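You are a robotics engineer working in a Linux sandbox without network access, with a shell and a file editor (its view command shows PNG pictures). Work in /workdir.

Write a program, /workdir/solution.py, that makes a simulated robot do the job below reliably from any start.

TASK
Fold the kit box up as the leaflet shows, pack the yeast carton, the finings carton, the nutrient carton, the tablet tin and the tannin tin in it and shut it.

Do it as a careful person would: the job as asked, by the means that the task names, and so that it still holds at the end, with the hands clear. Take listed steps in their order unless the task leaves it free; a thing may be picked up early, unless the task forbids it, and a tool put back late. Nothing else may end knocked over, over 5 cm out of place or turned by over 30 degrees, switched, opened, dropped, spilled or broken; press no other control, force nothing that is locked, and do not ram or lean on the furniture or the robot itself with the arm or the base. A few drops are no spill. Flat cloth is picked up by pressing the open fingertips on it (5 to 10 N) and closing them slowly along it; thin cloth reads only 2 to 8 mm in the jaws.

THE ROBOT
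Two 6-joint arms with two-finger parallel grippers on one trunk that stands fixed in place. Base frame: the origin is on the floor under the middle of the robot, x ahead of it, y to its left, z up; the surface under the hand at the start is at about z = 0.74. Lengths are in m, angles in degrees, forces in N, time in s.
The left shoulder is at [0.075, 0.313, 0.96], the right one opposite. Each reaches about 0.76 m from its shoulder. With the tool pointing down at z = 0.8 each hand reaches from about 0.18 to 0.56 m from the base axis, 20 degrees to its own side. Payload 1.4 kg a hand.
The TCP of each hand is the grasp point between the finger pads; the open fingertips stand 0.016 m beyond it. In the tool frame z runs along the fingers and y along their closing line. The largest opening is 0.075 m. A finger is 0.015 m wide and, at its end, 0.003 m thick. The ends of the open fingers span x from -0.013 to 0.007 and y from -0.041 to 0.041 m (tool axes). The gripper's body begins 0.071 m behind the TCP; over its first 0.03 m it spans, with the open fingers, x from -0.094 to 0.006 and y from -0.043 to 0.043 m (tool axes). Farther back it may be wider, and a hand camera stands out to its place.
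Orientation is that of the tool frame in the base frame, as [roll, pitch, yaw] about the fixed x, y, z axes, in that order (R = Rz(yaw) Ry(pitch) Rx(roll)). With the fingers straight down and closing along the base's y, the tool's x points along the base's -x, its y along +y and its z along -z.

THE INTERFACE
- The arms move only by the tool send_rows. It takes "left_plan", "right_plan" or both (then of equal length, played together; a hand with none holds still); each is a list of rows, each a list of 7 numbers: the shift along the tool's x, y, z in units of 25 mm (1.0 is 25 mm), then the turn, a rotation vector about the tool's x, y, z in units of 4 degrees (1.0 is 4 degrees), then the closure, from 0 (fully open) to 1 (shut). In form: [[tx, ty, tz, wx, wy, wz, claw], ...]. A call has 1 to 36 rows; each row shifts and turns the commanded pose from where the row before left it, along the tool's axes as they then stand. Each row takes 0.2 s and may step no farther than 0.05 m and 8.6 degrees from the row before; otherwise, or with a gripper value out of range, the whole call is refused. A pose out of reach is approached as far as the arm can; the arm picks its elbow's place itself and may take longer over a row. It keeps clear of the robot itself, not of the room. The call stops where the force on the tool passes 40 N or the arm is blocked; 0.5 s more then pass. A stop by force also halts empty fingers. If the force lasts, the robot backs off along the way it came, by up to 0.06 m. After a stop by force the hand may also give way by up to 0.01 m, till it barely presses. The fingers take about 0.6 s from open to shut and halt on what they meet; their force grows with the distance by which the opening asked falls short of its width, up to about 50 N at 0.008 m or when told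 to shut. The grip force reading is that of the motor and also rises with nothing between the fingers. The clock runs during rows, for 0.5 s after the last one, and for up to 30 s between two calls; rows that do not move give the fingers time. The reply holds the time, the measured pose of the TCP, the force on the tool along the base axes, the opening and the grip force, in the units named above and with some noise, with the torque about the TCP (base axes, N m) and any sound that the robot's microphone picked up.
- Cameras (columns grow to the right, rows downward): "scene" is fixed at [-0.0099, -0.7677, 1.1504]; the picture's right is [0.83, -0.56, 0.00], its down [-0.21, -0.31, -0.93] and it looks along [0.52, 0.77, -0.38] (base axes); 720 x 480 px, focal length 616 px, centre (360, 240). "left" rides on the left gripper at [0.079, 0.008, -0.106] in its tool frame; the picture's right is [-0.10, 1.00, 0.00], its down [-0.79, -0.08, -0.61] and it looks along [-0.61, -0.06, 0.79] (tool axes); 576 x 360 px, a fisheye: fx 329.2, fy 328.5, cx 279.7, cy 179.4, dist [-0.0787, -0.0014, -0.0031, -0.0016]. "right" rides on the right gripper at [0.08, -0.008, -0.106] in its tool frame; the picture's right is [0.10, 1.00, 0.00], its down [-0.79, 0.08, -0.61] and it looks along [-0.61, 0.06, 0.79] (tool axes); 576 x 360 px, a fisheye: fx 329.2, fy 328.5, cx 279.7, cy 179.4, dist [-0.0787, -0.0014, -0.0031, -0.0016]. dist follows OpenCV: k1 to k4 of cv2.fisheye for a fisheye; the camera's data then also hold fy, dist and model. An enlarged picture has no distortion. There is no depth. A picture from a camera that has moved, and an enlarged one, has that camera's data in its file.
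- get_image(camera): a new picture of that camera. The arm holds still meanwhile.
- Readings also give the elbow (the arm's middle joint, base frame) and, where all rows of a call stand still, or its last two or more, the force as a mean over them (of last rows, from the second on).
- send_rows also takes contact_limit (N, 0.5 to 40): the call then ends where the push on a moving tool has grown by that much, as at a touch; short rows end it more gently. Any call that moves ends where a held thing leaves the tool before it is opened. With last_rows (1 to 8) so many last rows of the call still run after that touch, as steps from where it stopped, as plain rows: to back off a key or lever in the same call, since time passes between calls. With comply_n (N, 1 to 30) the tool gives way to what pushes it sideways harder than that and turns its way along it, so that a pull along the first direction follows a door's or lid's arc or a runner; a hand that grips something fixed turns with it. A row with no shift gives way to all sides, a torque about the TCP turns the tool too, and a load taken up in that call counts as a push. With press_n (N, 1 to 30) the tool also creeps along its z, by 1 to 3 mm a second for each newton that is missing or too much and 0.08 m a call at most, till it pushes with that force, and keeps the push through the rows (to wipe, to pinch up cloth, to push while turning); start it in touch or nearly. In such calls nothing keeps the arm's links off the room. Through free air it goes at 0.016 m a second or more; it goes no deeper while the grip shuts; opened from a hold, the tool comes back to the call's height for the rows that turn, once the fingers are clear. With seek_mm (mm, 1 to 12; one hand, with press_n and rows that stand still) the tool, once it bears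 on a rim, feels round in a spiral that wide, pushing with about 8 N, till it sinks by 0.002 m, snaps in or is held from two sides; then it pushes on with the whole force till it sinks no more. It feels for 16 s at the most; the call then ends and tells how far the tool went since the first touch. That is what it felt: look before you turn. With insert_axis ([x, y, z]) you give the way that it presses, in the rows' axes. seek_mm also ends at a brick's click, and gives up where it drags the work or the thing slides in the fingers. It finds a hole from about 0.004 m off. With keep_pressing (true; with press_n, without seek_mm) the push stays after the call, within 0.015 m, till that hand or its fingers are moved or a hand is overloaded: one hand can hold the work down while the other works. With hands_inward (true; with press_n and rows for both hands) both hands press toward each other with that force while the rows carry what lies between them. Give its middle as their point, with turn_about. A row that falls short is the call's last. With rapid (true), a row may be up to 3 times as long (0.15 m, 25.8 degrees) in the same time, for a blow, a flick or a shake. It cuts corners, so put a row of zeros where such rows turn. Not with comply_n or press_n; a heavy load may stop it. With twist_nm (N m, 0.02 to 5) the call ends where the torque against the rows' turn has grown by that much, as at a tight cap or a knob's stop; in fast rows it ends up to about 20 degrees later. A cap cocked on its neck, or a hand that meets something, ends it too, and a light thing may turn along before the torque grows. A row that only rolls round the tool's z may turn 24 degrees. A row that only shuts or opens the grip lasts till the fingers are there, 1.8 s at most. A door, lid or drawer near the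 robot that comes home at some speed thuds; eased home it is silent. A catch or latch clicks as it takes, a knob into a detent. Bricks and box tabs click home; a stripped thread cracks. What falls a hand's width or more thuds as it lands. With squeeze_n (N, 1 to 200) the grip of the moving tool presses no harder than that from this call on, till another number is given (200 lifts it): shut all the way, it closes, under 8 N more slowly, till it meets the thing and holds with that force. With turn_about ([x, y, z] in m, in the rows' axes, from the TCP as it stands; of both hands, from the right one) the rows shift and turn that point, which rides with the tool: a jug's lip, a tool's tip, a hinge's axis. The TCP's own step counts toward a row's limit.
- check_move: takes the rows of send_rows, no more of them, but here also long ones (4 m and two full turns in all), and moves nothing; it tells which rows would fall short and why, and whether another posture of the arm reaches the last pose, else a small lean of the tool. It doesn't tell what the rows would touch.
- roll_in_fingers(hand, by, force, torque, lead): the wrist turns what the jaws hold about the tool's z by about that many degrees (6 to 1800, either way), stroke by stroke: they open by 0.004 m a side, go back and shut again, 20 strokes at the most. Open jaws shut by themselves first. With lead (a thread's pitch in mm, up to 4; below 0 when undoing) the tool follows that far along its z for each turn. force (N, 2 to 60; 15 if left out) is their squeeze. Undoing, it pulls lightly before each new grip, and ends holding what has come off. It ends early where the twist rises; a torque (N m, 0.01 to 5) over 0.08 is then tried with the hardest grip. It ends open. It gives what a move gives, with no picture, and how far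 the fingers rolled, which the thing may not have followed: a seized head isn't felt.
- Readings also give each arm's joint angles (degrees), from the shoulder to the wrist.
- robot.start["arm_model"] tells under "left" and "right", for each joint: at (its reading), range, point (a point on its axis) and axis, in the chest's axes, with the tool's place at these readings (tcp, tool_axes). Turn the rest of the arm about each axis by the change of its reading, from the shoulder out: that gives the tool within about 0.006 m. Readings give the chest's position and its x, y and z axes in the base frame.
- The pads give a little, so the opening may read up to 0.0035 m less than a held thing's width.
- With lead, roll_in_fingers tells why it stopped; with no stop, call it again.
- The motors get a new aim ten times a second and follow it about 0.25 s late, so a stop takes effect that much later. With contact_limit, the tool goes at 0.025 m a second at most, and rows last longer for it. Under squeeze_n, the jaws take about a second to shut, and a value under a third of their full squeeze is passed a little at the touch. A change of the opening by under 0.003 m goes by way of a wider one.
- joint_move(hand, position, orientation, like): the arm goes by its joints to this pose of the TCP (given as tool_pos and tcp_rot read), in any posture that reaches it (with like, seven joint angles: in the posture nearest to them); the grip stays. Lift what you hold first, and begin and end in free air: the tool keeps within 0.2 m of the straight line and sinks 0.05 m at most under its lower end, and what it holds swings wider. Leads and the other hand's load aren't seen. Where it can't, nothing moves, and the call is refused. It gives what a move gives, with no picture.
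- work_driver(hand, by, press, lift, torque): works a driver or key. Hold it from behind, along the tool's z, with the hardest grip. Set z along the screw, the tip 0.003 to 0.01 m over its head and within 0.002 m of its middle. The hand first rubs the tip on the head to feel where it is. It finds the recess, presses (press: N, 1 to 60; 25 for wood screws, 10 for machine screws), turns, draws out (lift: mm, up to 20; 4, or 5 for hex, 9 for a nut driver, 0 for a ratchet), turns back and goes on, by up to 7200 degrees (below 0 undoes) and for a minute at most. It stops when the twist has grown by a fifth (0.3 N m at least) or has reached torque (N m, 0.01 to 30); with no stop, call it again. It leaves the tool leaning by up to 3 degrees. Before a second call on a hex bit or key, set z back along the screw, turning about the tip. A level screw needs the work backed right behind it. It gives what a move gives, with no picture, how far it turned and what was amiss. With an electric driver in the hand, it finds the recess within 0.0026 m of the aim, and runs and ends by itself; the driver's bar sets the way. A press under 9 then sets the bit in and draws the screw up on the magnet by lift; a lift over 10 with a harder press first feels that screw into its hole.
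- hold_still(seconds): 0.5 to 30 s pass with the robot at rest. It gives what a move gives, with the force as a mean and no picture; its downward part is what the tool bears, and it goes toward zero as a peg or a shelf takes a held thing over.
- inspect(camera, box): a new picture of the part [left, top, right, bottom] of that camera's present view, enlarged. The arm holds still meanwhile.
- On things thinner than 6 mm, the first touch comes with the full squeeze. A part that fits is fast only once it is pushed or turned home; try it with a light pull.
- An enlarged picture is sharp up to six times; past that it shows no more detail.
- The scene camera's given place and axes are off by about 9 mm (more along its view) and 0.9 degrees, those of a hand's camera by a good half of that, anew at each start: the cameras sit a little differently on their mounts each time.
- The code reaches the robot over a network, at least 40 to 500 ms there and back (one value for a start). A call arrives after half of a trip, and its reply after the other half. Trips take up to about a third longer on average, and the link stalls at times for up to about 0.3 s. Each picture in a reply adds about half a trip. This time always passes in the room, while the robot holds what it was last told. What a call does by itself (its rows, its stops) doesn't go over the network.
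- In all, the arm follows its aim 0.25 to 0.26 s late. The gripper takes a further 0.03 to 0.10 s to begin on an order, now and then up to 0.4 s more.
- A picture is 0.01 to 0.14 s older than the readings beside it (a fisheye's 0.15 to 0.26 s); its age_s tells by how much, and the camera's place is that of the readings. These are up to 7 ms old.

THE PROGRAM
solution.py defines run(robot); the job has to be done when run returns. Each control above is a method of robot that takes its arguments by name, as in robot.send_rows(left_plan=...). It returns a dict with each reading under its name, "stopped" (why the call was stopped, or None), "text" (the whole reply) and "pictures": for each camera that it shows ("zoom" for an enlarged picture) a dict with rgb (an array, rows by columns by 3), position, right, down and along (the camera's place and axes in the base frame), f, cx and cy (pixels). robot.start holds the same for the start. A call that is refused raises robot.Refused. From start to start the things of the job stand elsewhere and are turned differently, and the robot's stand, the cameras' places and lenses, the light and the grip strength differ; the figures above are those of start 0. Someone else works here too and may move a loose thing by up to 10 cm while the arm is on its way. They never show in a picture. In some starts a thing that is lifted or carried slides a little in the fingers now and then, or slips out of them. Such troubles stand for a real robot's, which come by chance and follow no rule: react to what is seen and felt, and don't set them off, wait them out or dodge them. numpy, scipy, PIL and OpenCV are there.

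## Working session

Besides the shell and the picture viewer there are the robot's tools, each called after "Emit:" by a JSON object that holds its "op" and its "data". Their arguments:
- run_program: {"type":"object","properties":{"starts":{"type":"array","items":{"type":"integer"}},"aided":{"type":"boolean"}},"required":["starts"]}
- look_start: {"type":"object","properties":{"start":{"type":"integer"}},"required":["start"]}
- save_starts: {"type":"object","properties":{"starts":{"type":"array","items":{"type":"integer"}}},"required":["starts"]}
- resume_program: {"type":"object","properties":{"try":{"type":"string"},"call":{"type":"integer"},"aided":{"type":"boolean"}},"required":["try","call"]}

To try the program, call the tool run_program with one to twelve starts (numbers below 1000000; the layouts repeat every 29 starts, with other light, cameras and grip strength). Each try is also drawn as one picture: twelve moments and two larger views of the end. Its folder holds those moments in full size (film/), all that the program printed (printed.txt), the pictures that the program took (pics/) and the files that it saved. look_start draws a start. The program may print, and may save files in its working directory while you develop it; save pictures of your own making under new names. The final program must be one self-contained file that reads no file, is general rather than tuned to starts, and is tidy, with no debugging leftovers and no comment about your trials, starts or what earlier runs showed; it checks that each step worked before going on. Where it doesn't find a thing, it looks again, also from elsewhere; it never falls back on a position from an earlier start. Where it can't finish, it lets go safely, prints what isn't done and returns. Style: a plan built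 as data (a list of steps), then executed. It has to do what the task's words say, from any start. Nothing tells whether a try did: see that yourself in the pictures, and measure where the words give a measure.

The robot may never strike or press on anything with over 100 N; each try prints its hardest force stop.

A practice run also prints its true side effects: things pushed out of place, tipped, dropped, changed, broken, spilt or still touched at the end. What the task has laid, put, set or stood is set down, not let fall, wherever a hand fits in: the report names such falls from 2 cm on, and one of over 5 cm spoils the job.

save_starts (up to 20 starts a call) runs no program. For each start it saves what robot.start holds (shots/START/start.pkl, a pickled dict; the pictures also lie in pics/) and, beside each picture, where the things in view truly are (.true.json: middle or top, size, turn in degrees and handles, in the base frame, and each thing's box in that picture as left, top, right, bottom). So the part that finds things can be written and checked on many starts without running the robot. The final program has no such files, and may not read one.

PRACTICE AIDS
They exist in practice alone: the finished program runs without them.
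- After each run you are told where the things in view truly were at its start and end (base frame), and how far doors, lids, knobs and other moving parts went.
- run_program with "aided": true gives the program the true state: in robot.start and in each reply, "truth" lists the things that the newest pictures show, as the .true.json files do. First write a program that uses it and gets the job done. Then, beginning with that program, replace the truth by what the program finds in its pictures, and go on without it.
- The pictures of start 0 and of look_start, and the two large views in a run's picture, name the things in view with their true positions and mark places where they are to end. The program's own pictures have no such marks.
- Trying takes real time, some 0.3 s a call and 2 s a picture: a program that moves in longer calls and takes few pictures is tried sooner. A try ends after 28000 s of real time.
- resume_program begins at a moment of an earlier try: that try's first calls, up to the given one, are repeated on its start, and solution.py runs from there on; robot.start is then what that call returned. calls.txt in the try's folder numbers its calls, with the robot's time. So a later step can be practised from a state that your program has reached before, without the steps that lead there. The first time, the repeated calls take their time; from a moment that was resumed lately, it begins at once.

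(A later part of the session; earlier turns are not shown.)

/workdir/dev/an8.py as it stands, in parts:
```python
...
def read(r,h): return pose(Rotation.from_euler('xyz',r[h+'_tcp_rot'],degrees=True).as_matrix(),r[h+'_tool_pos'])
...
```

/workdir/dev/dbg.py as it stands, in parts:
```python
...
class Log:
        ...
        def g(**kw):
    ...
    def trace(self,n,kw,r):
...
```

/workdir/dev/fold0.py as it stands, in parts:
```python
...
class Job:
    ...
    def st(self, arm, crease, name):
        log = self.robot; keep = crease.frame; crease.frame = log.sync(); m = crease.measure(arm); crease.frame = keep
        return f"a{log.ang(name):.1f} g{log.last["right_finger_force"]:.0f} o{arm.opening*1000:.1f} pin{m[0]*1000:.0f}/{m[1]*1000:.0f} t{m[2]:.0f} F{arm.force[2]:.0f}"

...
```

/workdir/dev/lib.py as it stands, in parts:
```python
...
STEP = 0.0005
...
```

```bash
cd /workdir/dev; cat > tp.py <<'E'
import re,sys,glob
for f in sorted(glob.glob('../runs/07[345]_start*/trace.txt')):
    L=open(f).read().split('\n'); st={'top':0,'inner':0}; i=0; cur=None; out=[]
    for l in L:
        if l.startswith('# top ('): cur=[f"({st['top']}/{st['inner']})"]; out.append(cur); continue
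        if l.startswith('# fit') or l.startswith('# STEP'):
            if cur is not None: cur.append(f"-> {st['top']}/{st['inner']}")
            cur=None
        if l.startswith('#') or not l: continue
        st.update({k:int(v) for k,v in re.findall(r' (top|inner)=(-?\d+)',l)})
        m=re.search(r'[LR]\((\S+),(\S+),(\S+)\) m\((\S+)\) z\((\S+),(\S+)\) F\((\S+)\) o(\S+) g(\d+)',l)
        if cur is not None and m and float(m[8])<60 and int(m[3])<30 and (int(m[9])>3 or abs(int(m[6]))>25):
            cur.append(f"y{m[2]} o{m[8]} g{m[9]} z{abs(int(m[6]))} {st['top']}/{st['inner']};")
    if '075' in f or '074' in f:
        for c in out: print(f[8:20].replace('_start','.').replace('/t',''),*c)
E
python3 tp.py | grep "(0/0)\|(0/[1-9])" | cut -c1-140
```

```text
074.11/ (0/0) y-158 o54.0 g8 z2 0/0; y-151 o50.2 g3 z41 30/15; y-158 o50.0 g5 z20 17/6; -> 11/0
074.14/ (0/0) y-162 o52.3 g15 z2 0/0; y-156 o48.9 g0 z36 0/0; -> 0/0
074.14/ (0/0) y-160 o50.5 g9 z2 0/0; y-151 o48.3 g0 z41 0/3; -> 0/3
074.14/ (0/3) y-159 o56.0 g13 z2 0/3; y-160 o54.7 g16 z2 0/3; y-151 o48.3 g0 z41 0/4; -> 0/4
074.14/ (0/4) y-157 o59.9 g16 z2 0/4; y-152 o49.0 g0 z41 0/4; -> 0/4
074.14/ (0/4) y-160 o55.9 g17 z2 0/4; y-161 o55.2 g16 z2 0/4; y-155 o48.5 g0 z41 0/4; -> 0/4
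074.14/ (0/4) y-158 o58.1 g17 z2 0/4; y-160 o50.0 g6 z2 0/4; y-151 o48.1 g0 z40 0/9; -> 0/9
074.14/ (0/9) y-153 o49.1 g2 z41 12/44; -> 0/18
074.16/ (0/0) y-155 o58.7 g16 z2 0/0; y-155 o58.7 g17 z2 0/0; y-155 o58.5 g17 z2 0/0; y-151 o48.1 g0 z43 2/6; -> 2/6
074.17/ (0/0) y-158 o59.7 g16 z2 0/0; y-158 o59.7 g16 z2 0/0; y-158 o59.3 g16 z2 0/0; y-153 o51.0 g6 z41 12/35; -> 0/13
074.19/ (0/0) y-158 o49.9 g5 z3 0/0; y-150 o48.1 g0 z40 0/0; -> 0/0
074.19/ (0/0) y-159 o55.7 g16 z2 0/0; y-159 o55.5 g16 z2 0/0; y-159 o55.5 g16 z2 0/0; y-151 o49.1 g0 z41 0/6; -> 0/6
074.19/ (0/6) y-157 o53.0 g14 z2 0/6; y-154 o48.5 g0 z42 0/9; -> 0/9
074.19/ (0/9) y-158 o54.5 g13 z2 0/9; y-153 o48.9 g1 z41 12/42; -> 0/17
074.20/ (0/0) y-162 o56.3 g14 z1 0/0; y-164 o50.4 g9 z1 0/2; y-154 o49.4 g2 z41 13/33; -> 0/11
074.8 (0/0) y-157 o54.0 g16 z2 0/0; y-151 o48.4 g0 z41 0/8; -> 0/8
074.8 (0/8) y-158 o52.5 g14 z2 0/8; y-152 o51.6 g0 z42 0/9; -> 0/9
074.8 (0/9) y-155 o55.4 g14 z2 0/9; y-158 o49.5 g8 z1 0/9; y-150 o48.0 g0 z42 14/42; -> 2/18
075.10/ (0/0) y-160 o53.4 g19 z2 0/0; y-152 o48.9 g0 z42 0/9; -> 0/9
075.10/ (0/9) y-161 o51.3 g9 z2 0/9; y-151 o49.5 g0 z42 13/44; -> 1/20
075.16/ (0/0) y-153 o48.7 g0 z41 0/0; -> 0/0
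075.16/ (0/0) y-159 o59.8 g11 z1 2/0; y-163 o50.7 g7 z0 2/3; y-155 o51.7 g0 z43 0/8; -> 0/8
075.16/ (0/8) y-159 o56.1 g15 z1 0/8; y-153 o49.4 g3 z42 12/44; -> 0/20
075.20/ (0/0) y-160 o57.5 g16 z2 0/0; y-160 o57.4 g17 z2 0/0; y-160 o57.4 g16 z2 0/0; y-154 o50.8 g7 z41 12/35; -> 0/12
075.21/ (0/0) y-146 o48.6 g0 z43 0/0; -> 0/0
075.21/ (0/0) y-155 o54.6 g16 z2 0/0; y-151 o47.8 g0 z43 7/0; -> 7/0
075.23/ (0/0) y-159 o54.7 g17 z2 0/0; y-152 o50.3 g8 z42 12/36; -> 0/14
075.24/ (0/0) y-158 o59.9 g16 z2 0/0; y-158 o59.9 g16 z2 0/0; y-158 o59.7 g16 z3 0/0; y-151 o48.0 g0 z41 0/0; -> 0/0
075.24/ (0/0) y-148 o48.5 g0 z41 0/0; -> 0/0
075.24/ (0/0) y-151 o48.3 g0 z40 0/0; -> 0/0
075.24/ (0/0) y-156 o57.9 g16 z2 0/0; y-156 o57.8 g17 z2 0/0; y-156 o57.8 g16 z2 0/0; y-152 o48.4 g0 z41 0/0; -> 0/0
075.24/ (0/0) y-157 o54.9 g15 z2 0/0; y-152 o49.8 g4 z40 28/18; y-154 o49.1 g0 z33 8/2; -> 8/2
075.25/ (0/0) y-160 o55.0 g18 z2 0/0; y-151 o48.4 g0 z41 0/6; -> 0/6
075.25/ (0/6) y-160 o51.6 g10 z2 0/8; y-151 o49.9 g2 z40 13/39; -> 0/15
075.26/ (0/0) y-158 o51.6 g4 z2 0/0; y-150 o48.2 g0 z41 0/6; -> 0/6
075.26/ (0/6) y-157 o52.9 g13 z2 0/6; y-151 o51.4 g0 z42 0/6; -> 0/6
075.26/ (0/6) y-155 o55.8 g16 z2 0/6; y-156 o55.8 g16 z2 0/6; y-156 o55.8 g16 z2 0/6; y-154 o48.1 g0 z42 0/11; -> 3/11
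075.27/ (0/0) y-148 o48.7 g0 z43 0/0; -> 0/0
075.27/ (0/0) y-153 o59.4 g17 z3 0/0; y-154 o59.4 g16 z3 0/0; y-154 o59.3 g17 z3 0/0; y-149 o48.9 g0 z42 0/0; -> 0/0
075.27/ (0/0) y-149 o48.7 g0 z42 0/0; -> 0/0
075.27/ (0/0) y-154 o58.5 g16 z3 0/0; y-154 o58.3 g16 z3 0/0; y-154 o58.4 g17 z3 0/0; y-148 o48.7 g0 z42 3/0; -> 3/0
075.28/ (0/0) y-149 o48.7 g0 z40 0/0; -> 0/0
075.28/ (0/0) y-158 o59.4 g17 z2 0/0; y-158 o58.7 g16 z2 0/0; y-154 o48.7 g0 z40 0/0; -> 0/0
075.28/ (0/0) y-159 o56.4 g16 z2 0/0; y-160 o55.5 g16 z2 0/0; y-161 o52.2 g16 z2 0/2; y-153 o48.4 g0 z41 0/4; -> 0/4
075.28/ (0/4) y-153 o49.0 g0 z39 0/4; -> 0/4
075.28/ (0/4) y-155 o57.2 g16 z3 0/4; y-156 o56.1 g16 z3 0/4; y-156 o54.6 g15 z2 0/4; y-156 o48.5 g0 z41 0/7; -> 0/7
075.28/ (0/7) y-157 o58.5 g15 z2 0/7; y-158 o56.3 g15 z2 0/7; y-154 o49.2 g2 z41 13/41; -> 0/17
075.3 (0/0) y-158 o52.1 g12 z2 0/0; y-155 o50.9 g4 z29 20/14; -> 6/1
```

```bash
cd /workdir/dev; wc -l kin.py model.py vision.py arms.py room.py scan.py track.py goods.py survey.py steps.py pack.py plan.py; cat plan.py; cat exp30.py; cat mk.sh
```

```text
   154 kin.py
    80 model.py
   211 vision.py
   272 arms.py
   126 room.py
    63 scan.py
   330 track.py
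    66 goods.py
   131 survey.py
  1127 steps.py
   160 pack.py
    60 plan.py
  2780 total


# ---------------------------------------------------------------- the job
TABLE = 0.74
LOOKOUTS = ((0.33, -0.2), (0.3, -0.36), (0.33, -0.04), (0.42, -0.28), (0.42, -0.1))


def find_blank(job):
    """Look down on the table from one place after another, till the flat blank is recognised."""
    arm, views = job.right, [(picture, read_camera(picture)) for picture in job.robot.start['pictures'].values()]
    job.park(job.left)
    for x, y in LOOKOUTS:
        tool = hand([x, y, TABLE + 0.26], [-0.35, 0, -1], [-1, 0, 0])
        job.mover.swing(arm, arm.solve(tool, seed_for(arm, tool))[0], FULL_OPENING)
        views.append((job.robot.get_image(camera=arm.side)['pictures'][arm.side], arm.camera()))
        matches = []
        for place in blank_candidates(views, TABLE):
            seen = match_flat(views[-1][0], inv(job.box.frame(place)) @ views[-1][1], 0.036)[1]
            matches.append((0 if seen is None else seen[3].sum(), tuple(place)))
        job.robot.say('blank', [(round(w), np.round(p, 2)) for w, p in matches])
        if max(matches)[0] > 30:
            job.box.place = np.array(max(matches)[1])
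            return True
    return False


def survey_table(job):
    """Calibrate both arms on the flat blank, and map what stands round it."""
    survey, views = Survey(job.mover, job.box), []
    for arm in job.arms:
        job.park(job.other(arm))
        for q in survey.poses(arm, 12):
            job.mover.swing(arm, q, FULL_OPENING)
            survey.look(arm)
        if survey.review(arm) < 5:
            return False
        job.robot.say('scatter', survey.scatter() * 1000)
    for arm in job.arms:
        own = [(picture, arm.camera(state)) for state, picture in survey.pictures[arm]]
        arm.card, views = np.median(card_colour(own, job.box), 0), views + own
    scan_room(job.room, views, job.box)
    job.park(job.left)
    return True


def make_plan(job):
    """The steps: what is done, the function that does it and tells whether it worked, and its arguments."""
    packer = Packer(job)
    return [('fold both side walls up', job.fold_sides, 72),
            *[('turn an ear in', job.turn_ear, ear, 62) for ear in ('front ear+', 'front ear-', 'back ear-', 'back ear+')],
            ('lift the inner wall off the table', job.fold_flap, 'top', 13),
            ("crease the front wall's top", job.crease_top, 56),
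            ('roll the front wall over and lock its tabs', job.roll_front),
            *[('press a back ear home', job.turn_ear, ear, 82) for ear in ('back ear-', 'back ear+')],
            *[("fold a lid's wing in", job.fold_flap, wing, 88) for wing in ('wing+', 'wing-')],
            ('fold the tuck flap in', job.fold_flap, 'flap', 50),
            ('raise the back wall and the lid', job.raise_back),
            *[('pack the ' + name, packer.pack, name) for name in GOODS],
            ('see that all is in the box', packer.check),
            ('shut the lid', job.shut_lid)]
def run(robot):
    import traceback
    robot=Log(robot); mock=robot.r.__class__.__name__=='Mock'; out=[]
    try:
        if FROM is None:
            mv=Mover(robot); box=Box(.4,-.2,0,TABLE); robot.mover,robot.box=mv,box; job=robot.job=JOB(robot,mv,box)
            ok=find_blank(job); print('blank',ok,robot.n,box.place[:2]*1000,round(np.degrees(box.place[2])),robot.true().get('box'))
            if not ok or not survey_table(job): print('NO SURVEY'); return
            if robot.truth: robot.sync()
            r=job.room; print('room',robot.n,'edge',round(r.edge,3),[(np.round(r.things[n].frame[:2,3],2),round(np.degrees(rotvec(r.things[n].frame[:3,:3])[2]))) for n in ('tray','leaflet foot')])
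            robot.checkpoint('cal',quiet=True)
        else:
            mv,box=robot.restore(); job=robot.job=JOB(robot,mv,box)
            if robot.roomstate: d=robot.roomstate; job.room.table,job.room.edge=d['table'],d['edge']; job.room.things={k:Slab(*v) for k,v in d['things'].items()}; job.room.map()
            else: job.true_room(.19)
            if robot.truth and JOB is Aided: robot.sync()
        for k,(what,do,*args) in list(enumerate(make_plan(job)))[FROM or 0:UNTIL]:
            robot.say('STEP',k,what,*args); ok=do(*args); out.append(f'{k}:{robot.n}'); robot.say(robot.true())
            if not ok and not mock: print('FAILED',k,what,args,robot.true()); break
            robot.checkpoint(f's{k}',quiet=True)
        for arm in job.arms: job.park(arm)
    except Exception: print(traceback.format_exc()[-900:])
    finally:
        print(*out); print('real',round(time.time()-robot.t0),'cpu',round(time.process_time()),'clock',robot.last.get('clock')); robot.save()
#!/bin/bash
# mk.sh JOB FROM UNTIL [state]
cd /workdir/dev; (cat exp30.py; echo "JOB,FROM,UNTIL=$1,$2,$3") > /tmp/e.py
if [ "$2" = None ]; then ./build.sh dbg.py /tmp/e.py; else ./build.sh dbg.py state.py /tmp/e.py; fi
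```

```bash
cd /workdir/dev; sed -n 1,420p steps.py
```

```text
# ---------------------------------------------------------------- ways of the hands at the box
def lifted(way, height):
    return Way(pose(position=height * UP) @ way.tool, way.opening)


def backed(way, distance):
    return Way(way.tool @ pose(position=(0, 0, -distance)), way.opening)


class Crease:
    """A crease in cross-section: the inner fingertip pins the parent panel, the outer one works the flap.

    pin is that fingertip's distance from the crease, tilt the hand's lean toward the parent.
    """

    def __init__(self, box, name, along, camera_side):
        self.frame, self.pin, self.level = box.frame(), 0.01, 0.0
        self.out = np.array([*PANELS[name][2], 0.0])
        across = np.abs(self.out[[1, 0, 2]])
        self.point = np.array([*PANELS[name][1], 0.0]) * np.abs(self.out) + along * across
        self.camera_side = camera_side * across

    def way(self, tilt, span, press=0.0, share=1.0, lift=0.0, pull=0.0, ask=None):
        """The hand with its jaws span apart; share of the press lies on the inner fingertip."""
        t = np.radians(tilt)
        closing, pointing = np.cos(t) * self.out + np.sin(t) * UP, np.sin(t) * self.out - np.cos(t) * UP
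        tool = hand(self.point - self.pin * self.out + (CARD + self.level + lift) * UP + (span / 2 + 0.003) * closing,
                    pointing, self.camera_side)
        bearing = -np.sign(tool[:3, 1] @ closing) * (span / 2 + 0.002) * (2 * share - 1)
        return Way(self.frame @ tool, span if ask is None else ask,
                   self.frame[:3, :3] @ (-press * UP - pull * self.out), [0, bearing, TIP])

    def turned(self, angle):
        """The motion (base frame) that folds the flap further by this angle."""
        return self.frame @ about(self.point + CARD / 2 * UP, np.cross(self.out, UP), angle) @ inv(self.frame)

    def sweeping(self, length, fold, lean):
        """Tilt and span at which the outer finger holds a raised flap at this angle."""
        angle = np.radians(fold)
        tilts = np.radians(np.linspace(0, lean, 50))
        t = tilts[(length - 0.012) * np.sin(angle - tilts) >= self.pin * np.sin(tilts)][-1]
        radius = self.pin * np.sin(t) / np.sin(angle - t) if angle - t > np.pi / 2 else length
        return np.degrees(t), self.pin * np.cos(t) + radius * np.cos(angle - t) - 0.0015

    def measure(self, arm):
        """Pin, height and tilt that the hand has now."""
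        tool = inv(self.frame) @ arm.tool()
        closing = tool[:3, 1] * np.sign(tool[:3, 1] @ self.out)
        corner = apply(tool, [0, 0, TIP]) - (arm.opening / 2 + 0.003) * closing
        return (self.point - corner) @ self.out, corner[2] - CARD, np.degrees(np.arcsin(closing[2]))


def hold_ways(box, point, away, lean, camera_side):
    """Shut fingertips on a point of the flat card, the hand leaning the way given (box frame); camera_side 0 is the upper side."""
    pointing, aside = -np.sin(np.radians(lean)) * away - np.cos(np.radians(lean)) * UP, camera_side * np.cross(away, UP)
    way = Way(box.frame() @ hand([*point, CARD + 0.002] + 0.012 * aside, pointing, aside if camera_side else -away), 0.0)
    return [lifted(way, 0.05), way]


def ear_ways(box, name, flat, camera_side, turns, lean, brief=False):
    """An open hand comes down over a standing ear and its outer finger sweeps the ear in; with flat, shut fingers press it on to its wall.

    The hand turns with the ear between the two angles in turns, and leans along the box's y by lean.
    """
    side, narrow = PANELS[name][0], 0.0 if flat else 0.034
    outward, onward = np.array([*PANELS[side][2], 0.0]), np.array([*PANELS[name][2], 0.0])
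    wall = about(*crease(side), min(box.angles[side] + 2, 88))
    slant = turn([-1, 0, 0], lean) @ turn(np.cross(UP, outward), 3)

    def way(fold, off=0.0, push=0.0, lift=0.0):
        opening = narrow + (0 if flat else 1.5 * off)
        yaw = slant @ turn(np.cross(outward, onward), np.clip(fold, *turns))
        tool = hand(np.zeros(3), yaw @ -UP, camera_side * yaw @ onward)
        finger = hand_points(tool, opening)
        radius = 0.037 if flat else np.interp(fold, [0, 50, 125], [0.043, 0.038, 0.05])
        height = np.interp(fold, [0, 50, 125], [0.016, 0.021, 0.015])
        finger = finger[(finger @ yaw @ UP < 0.033) & (flat | (finger @ yaw @ outward > 0))]
        frame = wall @ about(*crease(name), fold)
        normal, radial = frame[:3, 2], frame[:3, :3] @ onward
        ahead = finger @ normal
        weight = np.exp((ahead - ahead.max()) / 0.004)
        aim = apply(frame, outward * 0.126 + onward * (EAR_Y + radius))
        tip = np.linalg.solve([normal, radial, UP], [aim @ normal - ahead.max() - off,
                                                     (aim - weight @ finger / weight.sum()) @ radial, height + lift])
        return Way(box.frame() @ pose(position=tip) @ tool, opening, box.frame()[:3, :3] @ normal * push)
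    start, (end, rest) = box.angles[name], (177, 72) if flat else (127, 54)
    if brief:
        return [way(start, 0.015, lift=0.05), way(start, 0.015), way(45 + start / 2), way(90), way(end), way(rest, lift=0.05)]
    return ([way(start, 0.015, lift=0.05), way(start, 0.015), way(start, 0.005)]
            + [way(fold, 0.0, np.interp(fold, [start, start + 50, 130, 170], [0.5, 1.5, 1.5, 6])) for fold in np.linspace(start + 3, end, 16)]
            + [way(end, 0.0, 7 if flat else 1.5)] * 2
            + [way(fold) for fold in np.linspace(end, rest + 4, 5)[1:]] + [way(rest, lift=0.025), way(rest, lift=0.055)])


def wall_grip(box, name, along, camera_side, lean):
    """The way to hold a standing side wall from above."""
    outward = np.array([*PANELS[name][2], 0.0])
    tool = hand(outward * 0.124 + [0, along, CARD / 2], turn(UP, lean) @ -outward, [0, camera_side, 0])
    return Way(box.panel(name) @ tool, 0.036)


def inner_grip(box, along, camera_side, give, front, opening=0.0, pull=0.0):
    """The way to hold the standing inner wall, and to pull along it, with the front wall at this angle; the top crease gives a share of that."""
    panel = box.panel('inner', front=front, top=box.angles['top'] - give * (front - box.angles['front']))
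    return Way(panel @ hand([along, INNER_END + 0.024, CARD / 2], [0, 1, 0], [camera_side, 0, 0]), opening, -pull * panel[:3, 1])


class Front:
    """The front wall, or its part beyond the top crease, in cross-section: u runs outward from the crease, z up from it.

    The outer fingertip bears on the wall at radius; push is a learnt outward force on top of the expected one.
    """
    LEAN, STEEP, STRADDLE = 45, 58, 0.038

    def __init__(self, box, along, camera_side, hinge=-END_Y):
        self.frame, self.along, self.camera_side, self.hinge = box.frame(), along, camera_side, hinge
        self.radius, self.push, self.opening = 0.037, 0.0, 0.066 if hinge == -END_Y else 0.03

    def way(self, tip, lean, opening, force=(0, 0), ask=None):
        """The hand, leaning outward, with the end of its outer finger's pad at tip (u, z)."""
        t = np.radians(lean)
        u, z = np.array(tip) - opening / 2 * np.array([np.cos(t), -np.sin(t)])
        tool = hand([self.along, self.hinge - u, z + CARD / 2], [0, np.sin(t), -np.cos(t)], [self.camera_side, 0, 0])
        return Way(self.frame @ tool, opening if ask is None else ask, self.frame[:3, :3] @ [0, -force[0], force[1]])

    def pad(self, arm):
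        """Points (u, z) along the outer finger's pad, from its end."""
        tool = inv(self.frame) @ arm.tool()
        pad = apply(tool, [[0, -np.sign(tool[1, 1]) * arm.opening / 2, TIP - s] for s in np.arange(0, 0.04, 0.001)])
        return self.hinge - pad[:, 1], pad[:, 2] - CARD / 2

    def height(self, arm):
        return self.pad(arm)[1][0]

    def measure(self, arm):
        """The angle at which the outer finger holds the wall, and its tip's radius."""
        u, z = self.pad(arm)
        radius = np.hypot(u, z)
        return np.degrees(np.arctan2(z, u) + CARD / 2 / radius)[radius < max(0.056, radius[0] + 1e-6)].max(), radius[0]

    def raising(self, angle, rest):
        """The outer finger, under the wall's far edge, holds it at this angle."""
        lean = np.interp(angle, [50, 80], [self.LEAN, self.STEEP])
        tip = self.radius * heading(angle) if angle + lean > 90 else 0.056 * heading(angle) - (0.056 - self.radius) * heading(90 - lean)
        tip -= CARD / 2 * heading(angle + 90)
        force = 0.19 * np.clip((angle - rest) / 30, 0, 1) / np.interp(angle, [42, 50], [0.056, self.radius])
        force = (force - self.push) * heading(angle + 90)
        return self.way((tip.real, max(tip.imag, 0.0065)), lean, self.opening, (force.real, force.imag))

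    def nearing(self, rest):
        way = self.raising(rest, rest)
        return [Way(pose(position=self.frame[:3, :3] @ [0, -back, rise]) @ way.tool, way.opening)
                for back, rise in ((0.04, 0.075), (0.028, 0.02), (0.014, 0.0))]

    def astride(self, span, ask, height, press=0.0, lean=0.0):
        return self.way((span / 2 - 0.003, height), lean, span, (0, -press), ask=ask)

    @staticmethod
    def upright(lean):
        """The wall is kept short of upright, or the ears' corners would prop the inner wall."""
        return np.interp(lean, [6, 48], [76, 82])

    def rolling(self, lean, depth=0.0, press=0.0):
        """The hand straightens about its outer fingertip, so that the inner one rolls the inner wall in."""
        height = self.radius - depth
        force = np.interp(lean, [6, 20, 45], [0, -1, -4]) + self.push, np.interp(lean, [6, 20, 50], [-10, -7, 0]) - press
        return self.way((CARD / 2 + height * np.cos(np.radians(self.upright(lean))), height), lean,
                        np.interp(lean, [12, 30, self.STEEP], [self.STRADDLE, 0.037, 0.043]), force)


class Lid:
    """The lid, pushed from behind by the shut fingers.

    camera is the hand's turn about its fingers, swing its turn about the vertical.
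    """
    FOOT, FAR, NEAR, TOP = 0.166, 0.125, 0.05, 0.095      # where the fingertips bear, along the card from the lid's crease

    def __init__(self, box, camera, swing):
        self.box, self.camera, self.swing = box, camera, swing

    def way(self, back, lid, radius, push=0.0, against=0.0, off=0.0):
        """against is the other hand's push on the flap, which this one takes up."""
        name, end = ('flap', FLAP_END) if LID_Y + radius > FLAP_Y else ('lid', FLAP_Y)
        panel = panel_frames({**self.box.angles, 'back': back, 'lid': lid})[name]
        slant = turn(UP, self.swing) @ turn([-1, 0, 0], np.interp(back + lid, [60, 150], [55, 35]))
        tool = hand(np.zeros(3), slant @ -UP, slant @ turn(UP, self.camera) @ [0, -1, 0])
        edges = np.vstack([finger_edges(tool, 0.0), hand_points(tool, 0.0)]) @ panel[:3, :3]
        facing = (edges[:, 1] < end - LID_Y - radius) & (np.abs(edges[:, 0]) < WING_X)
        tip = apply(panel, [0, LID_Y + radius, -edges[facing, 2].max() - off])
        force = panel[:3, :3] @ [0, -0.18 * push * (name == 'lid'), push] - against * np.array([0, 0.8, np.interp(lid, [60, 80], [0.4, 0.75])])
        return Way(self.box.frame() @ pose(position=tip) @ tool, 0.0, self.box.frame()[:3, :3] @ force)

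    def path(self, *marks):
        """Ways through marks (back, lid, radius, push), the first left out."""
        ways = []
        for a, b in zip(np.array(marks), np.array(marks[1:])):
            count = int(max(abs(b[:2].sum() - a[:2].sum()) / 3, abs(b[2] - a[2]) / 0.012)) + 2
            ways += [self.way(*mark) for mark in np.linspace(a, b, count + 1)[1:]]
        return ways

    def nearing(self, back, lid, radius):
        way = self.way(back, lid, radius, off=0.008)
        behind = Way(pose(position=self.box.frame()[:3, 1] * 0.045 + 0.005 * UP) @ way.tool, way.opening)
        return [lifted(behind, 0.05), behind, way]

    def prising(self):
        """The flat lid is lifted by a push at its flap's foot, far enough to leave a gap under it."""
        back, lid = self.box.angles['back'], self.box.angles['lid']
        return [(back, lid, self.FOOT, 0), (back, lid, self.FOOT, 3.5), (17, 13, self.FOOT, 3.5), (40, 16, self.FOOT, 2.5)]

    def raising(self):
        back, lid = self.box.angles['back'], self.box.angles['lid']
        first = (back, lid, np.interp(back + lid, [8, 25], [0.139, self.FAR]), 0)
        return [first, (max(back + 8, 58), max(lid, 10), self.FAR, 1.5), (92, max(lid + 5, 16), self.NEAR, 4)]

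    def shutting(self):
        return self.raising() + [(92, 38, self.NEAR, 6.5), (92, 58, self.NEAR, 6.5)]

    def pressing(self):
        return [(90, 75, self.TOP, 0), (90, 90, self.TOP, 0)]

    def measure(self, arm):
        """The angle at which the fingertips hold the lid on the upright back wall."""
        _, y, z = apply(inv(self.box.frame()) @ arm.tool(), [0, 0, TIP]) - [0, END_Y, WALL + CARD / 2]
        return np.degrees(np.arctan2(-y, z) + 0.0045 / np.hypot(y, z))


class Tuck:
    """The back of one finger catches the flap's edge and carries it down behind the front wall, like a shoehorn.

    Places in the cross-section are complex numbers, y + iz.
    """
    OPEN, CATCH, RADIUS, LOWEST = 0.04, 0.012, 0.144, -5
    HINGE = 0.083 + 0.0503j

    def __init__(self, box, along, camera_side):
        self.box, self.along, self.camera_side = box, along, camera_side
        self.more = 0.0      # learnt push, on top of the expected one
        self.take(back=90, lid=60)

    def take(self, **angles):
        self.frame = self.box.frame()
        self.first = self.polar(complex(*apply(panel_frames({**self.box.angles, **angles})['flap'], [0, FLAP_END, 0.001])[1:]))

    def polar(self, point):
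        return abs(point - self.HINGE), np.degrees(np.angle(-np.conj(point - self.HINGE)))

    def finger(self, point, lean, opening, depth, force):
        """The finger on the side that the hand points to, with its back on this point, depth short of its end."""
        down, across = heading(lean - 90), heading(lean)
        tip = point + depth * down - (opening / 2 + np.interp(depth, TIP - FINGER[:, 0], FINGER[:, 2])) * across
        tool = hand([self.along, tip.real, tip.imag], [0, down.real, down.imag], [self.camera_side, 0, 0])
        return Way(self.frame @ tool, opening, self.frame[:3, :3] @ [0, force.real, force.imag],
                   [0, np.sign(tool[1, 1]) * opening / 2, TIP - depth])

    def stage(self, share):
        """The flap edge's radius and elevation about the lid's crease at this share of the way, and the force on it."""
        radius, elevation = self.first
        bent = 1 - (1 - share) ** 2.5
        elevation += (self.LOWEST - elevation) * share
        force = (5.5 + self.more) * bent * heading(-elevation)
        return radius + (self.RADIUS - radius) * bent, elevation, force

    def way(self, share, off=0.0):
        radius, elevation, force = self.stage(share)
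        return self.finger(self.HINGE - (radius + off) * heading(-elevation), np.clip(29 - elevation, 0, 30), self.OPEN, self.CATCH, force)

    def seated(self, depth, pull=0.0):
        """The finger lies on the front wall's inner edge, between it and the flap, and reaches this far past that edge."""
        point = -0.0725 + 0.052j + 0.003 * heading(28) + depth * heading(-62)
        return self.finger(point, 28, self.OPEN, 0.0, pull * heading(118))

    def lid(self, share):
        """The lid's angle at this share of the way."""
        radius, elevation, _ = self.stage(share)
        length, flap = FLAP_Y - LID_Y, FLAP_END - FLAP_Y
        return 90 - elevation - np.degrees(np.arccos(min(1, (length ** 2 + radius ** 2 - flap ** 2) / (2 * length * radius))))

    def measure(self, arm):
        """The radius and elevation that the finger's catching point has."""
        tool = inv(self.frame) @ arm.tool()
        return self.polar(complex(*apply(tool, [0, np.sign(tool[1, 1]) * (arm.opening / 2 + 0.0064), TIP - self.CATCH])[1:]))


def heading(degrees):
    return np.exp(1j * np.radians(degrees))


ROLLED = {'front': 90, 'top': 88, 'inner': 92, 'front ear+': 90, 'front ear-': 90, 'side+': 89, 'side-': 89}
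SHUT = {'back': 88, 'lid': 92}
# name: its width, the places along its crease to work at, the farthest that it is bent
FLAPS = {'side+': (0.0485, (0.0, -0.025, 0.025), 140), 'side-': (0.0485, (0.0, -0.025, 0.025), 140),
         'wing+': (0.04, (0.222, 0.205), 140), 'wing-': (0.04, (0.222, 0.205), 140),
         'flap': (0.04, (0.0, -0.03, 0.03), 108), 'top': (0.0543, (0.018, -0.018, 0.036, -0.036), 140), 'front': (0.0525, (0.018, -0.018), 60)}


# ---------------------------------------------------------------- the work
# how a hand may hold the card down: lean, swing, camera side
HOLDS = [(lean, swing, side) for lean, swings, sides in ((20, (0, 30, -20), (1, -1, 0)), (26, (0, 15, -15), (0,)), (32, (0, 30, -20), (1, -1)), (45, (0, 20, -20), (1, -1)))
         for swing in swings for side in sides]
GOOD = 0.15      # ease beyond this is of no use
SLANTS = np.array([hand(np.zeros(3), [a, b, -1], turn(UP, yaw) @ [1, 0, 0])
                   for a, b, yaw in itertools.product(*[np.linspace(-0.8, 0.8, 5)] * 2, range(0, 360, 30))])


class Option:
    """One way for an arm to do a piece of work, as a few of its poses."""

    def __init__(self, arm, ways, box, touch=(), cost=0.0, margin=0.0, **how):
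        self.arm, self.ways, self.cost, self.how = arm, ways, cost, how
        self.cap = GOOD
        self.keep_off(panel_slabs(box, touch), margin)

    def keep_off(self, slabs, margin=0.0):
        skin, links = skin_points(self.ways), Room.postures(self.arm, self.ways)[1][:, GIRTH > 0]
        self.cap = min([self.cap] + [10 * min(slab.distance(skin).min(), slab.distance(links).min() - GIRTH.max()) - 10 * margin + 0.02
                                     for slab in slabs])

    def rate(self, room, motions=np.eye(4)[None]):
        return np.minimum(room.ease(self.arm, self.ways, motions), self.cap) - self.cost


class Pairs:
    """Holds for one arm and works for the other, rated as the best two whose hands keep clear of each other."""

    def __init__(self, holds, works):
        self.holds, self.works = holds, works
        pressing = np.array([[hand_points(lifted(hold.ways[-1], -sink).tool, 0.0) for sink in (0.0, 0.07)] for hold in holds])
        gaps = [cKDTree(np.vstack([hand_points(way.tool, way.opening) for way in work.ways])).query(pressing)[0].min((1, 2)) for work in works]
        self.apart = 10 * (np.array(gaps) - 0.025) + 0.04

    def rate(self, room, motions):
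        holds = np.array([hold.rate(room, motions) for hold in self.holds])
        return np.max([np.minimum(work.rate(room, motions), np.minimum(holds, apart[:, None]).max(0))
                       for work, apart in zip(self.works, self.apart)], 0)


class Job:
    def __init__(self, robot, mover, box):
        self.robot, self.mover, self.box, self.room = robot, mover, box, Room()
        self.left, self.right = mover.arms['left'], mover.arms['right']
        self.arms, self.tried = (self.right, self.left), Counter()

    # ---- getting about
    def other(self, arm):
        return self.right if arm is self.left else self.left

    def cloud(self, arm):
        return self.room.postures(arm, [Way(arm.tool(), arm.opening)])[1]

    def travel(self, arm, way, margin=0.008):
        """Up, over and down to a way in free air, by the lowest route that is clear of the box by this margin."""
        mover, here, other = self.mover, self.mover.here(arm), self.cloud(self.other(arm))
        slabs, routes = panel_slabs(self.box), []
        for clear in (0.05, 0.085, 0.12, 0.16, 0.2, 0.24):
            ends = [lifted(w, max(0.0, self.box.table + clear - hand_points(w.tool, w.opening)[:, 2].min())) for w in (here, way)]
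            first, last = (arm.solve(w.tool, seed_for(arm, w.tool))[0] for w in ends)
            route = [Way(arm.chain.forward(first + (last - first) * s), way.opening) for s in np.linspace(0.04, 0.96, 16)]
            points = self.room.postures(arm, route)[1]
            ease = min([0.1, self.room.ease(arm, route)[0] + 0.03, self.room.apart(points, other),
                        10 * (points[..., 2].min() - self.box.table - 0.02)]
                       + [10 * ((slab.distance(points) - GIRTH).min() - margin) for slab in slabs])
            routes.append((ease - 0.3 * clear, first, last))
            if ease > 0.06:
                break
        _, first, last = max(routes, key=lambda route: route[0])
        if gap(here.tool, arm.chain.forward(first))[0] > 0.003:
            mover.line(arm, Way(arm.chain.forward(first), here.opening), free=True)
        mover.swing(arm, last, way.opening)
        if gap(way.tool, arm.chain.forward(last))[0] > 0.002:
            mover.line(arm, way, 0.012, free=True)

    def park(self, arm):
        """Draw the arm up and aside."""
        way = Way(hand([0.29, 0.5 if arm is self.left else -0.52, self.box.table + 0.18], -UP, [-1, 0, 0]), arm.asked)
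        if gap(way.tool, arm.tool())[0] > 0.03:
            self.travel(arm, way)

    def make_way(self, option):
        """Park the other arm if it is in this option's way."""
        other = self.other(option.arm)
        if self.room.apart(self.room.postures(option.arm, option.ways)[1], self.cloud(other)) < 0.7:
            self.park(other)

    def best(self, options):
        return max(options, key=lambda option: option.rate(self.room)[0])

    def best_pair(self, holds, works):
        """The hold and the work, for one arm each, that go best together."""
        rates = {option: option.rate(self.room)[0] for option in holds + works}
        clouds = {option: self.room.postures(option.arm, [option.ways[-1], lifted(option.ways[-1], -0.07)] if option in holds else option.ways)[1]
                  for option in rates}
        best = (-np.inf, None, None)
        for hold, work in sorted(itertools.product(holds, works), key=lambda pair: -min(rates[pair[0]], rates[pair[1]])):
            least, both = min(rates[hold], rates[work]), 0.05 * (rates[hold] + rates[work])
            if least + both > best[0]:
                score = min(least, self.room.apart(clouds[hold], clouds[work]) - hold.cost - work.cost) + both
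                best = max(best, (score, hold, work), key=lambda pair: pair[0])
        self.robot.say('pair', best[0], rates[best[1]], rates[best[2]])
        return best[1:]

    # ---- looking
    def view(self, arm, target, distances, worth):
        """Take the hand's camera to the free place round the target that is worth the most; returns its picture and pose."""
        slants = SLANTS[SLANTS[:, 2, :3] @ SIGHT < -0.62]
        tools, eye = np.concatenate([slants] * len(distances)), [Way(np.eye(4), FULL_OPENING)]
        tools[:, :3, 3] = target - np.concatenate([slants[:, :3, :3] @ (distance * SIGHT + arm.seat[:3, 3]) for distance in distances])
        points, other = self.room.postures(arm, eye, tools)[1], self.cloud(self.other(arm))[0]
        gaps = [slab.distance(points) - GIRTH - 0.03 for slab in panel_slabs(self.box)] + [points[..., 2] - self.box.table - 0.07]
        gaps += [cKDTree(other[part]).query(points)[0] - GIRTH - GIRTH[part].max() - 0.05 for part in (GIRTH == 0, GIRTH > 0)]
        ease = np.minimum(self.room.ease(arm, eye, tools) - 0.08, 10 * np.hstack(gaps).min(1))
        score = 20 * np.minimum(ease, 0) - 0.35 * np.abs(arm.chain.inverse(tools)[0] - arm.joints()).max(1)
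        near = np.argsort(-score)[:max(10, min(150, (ease > -0.03).sum()))]
        best = near[np.argmax(score[near] + worth(tools[near] @ arm.mount()))]
        self.travel(arm, Way(tools[best], FULL_OPENING))
        return self.robot.get_image(camera=arm.side)['pictures'][arm.side], arm.camera()

    def sight(self, arm, hinges, earlier):
```

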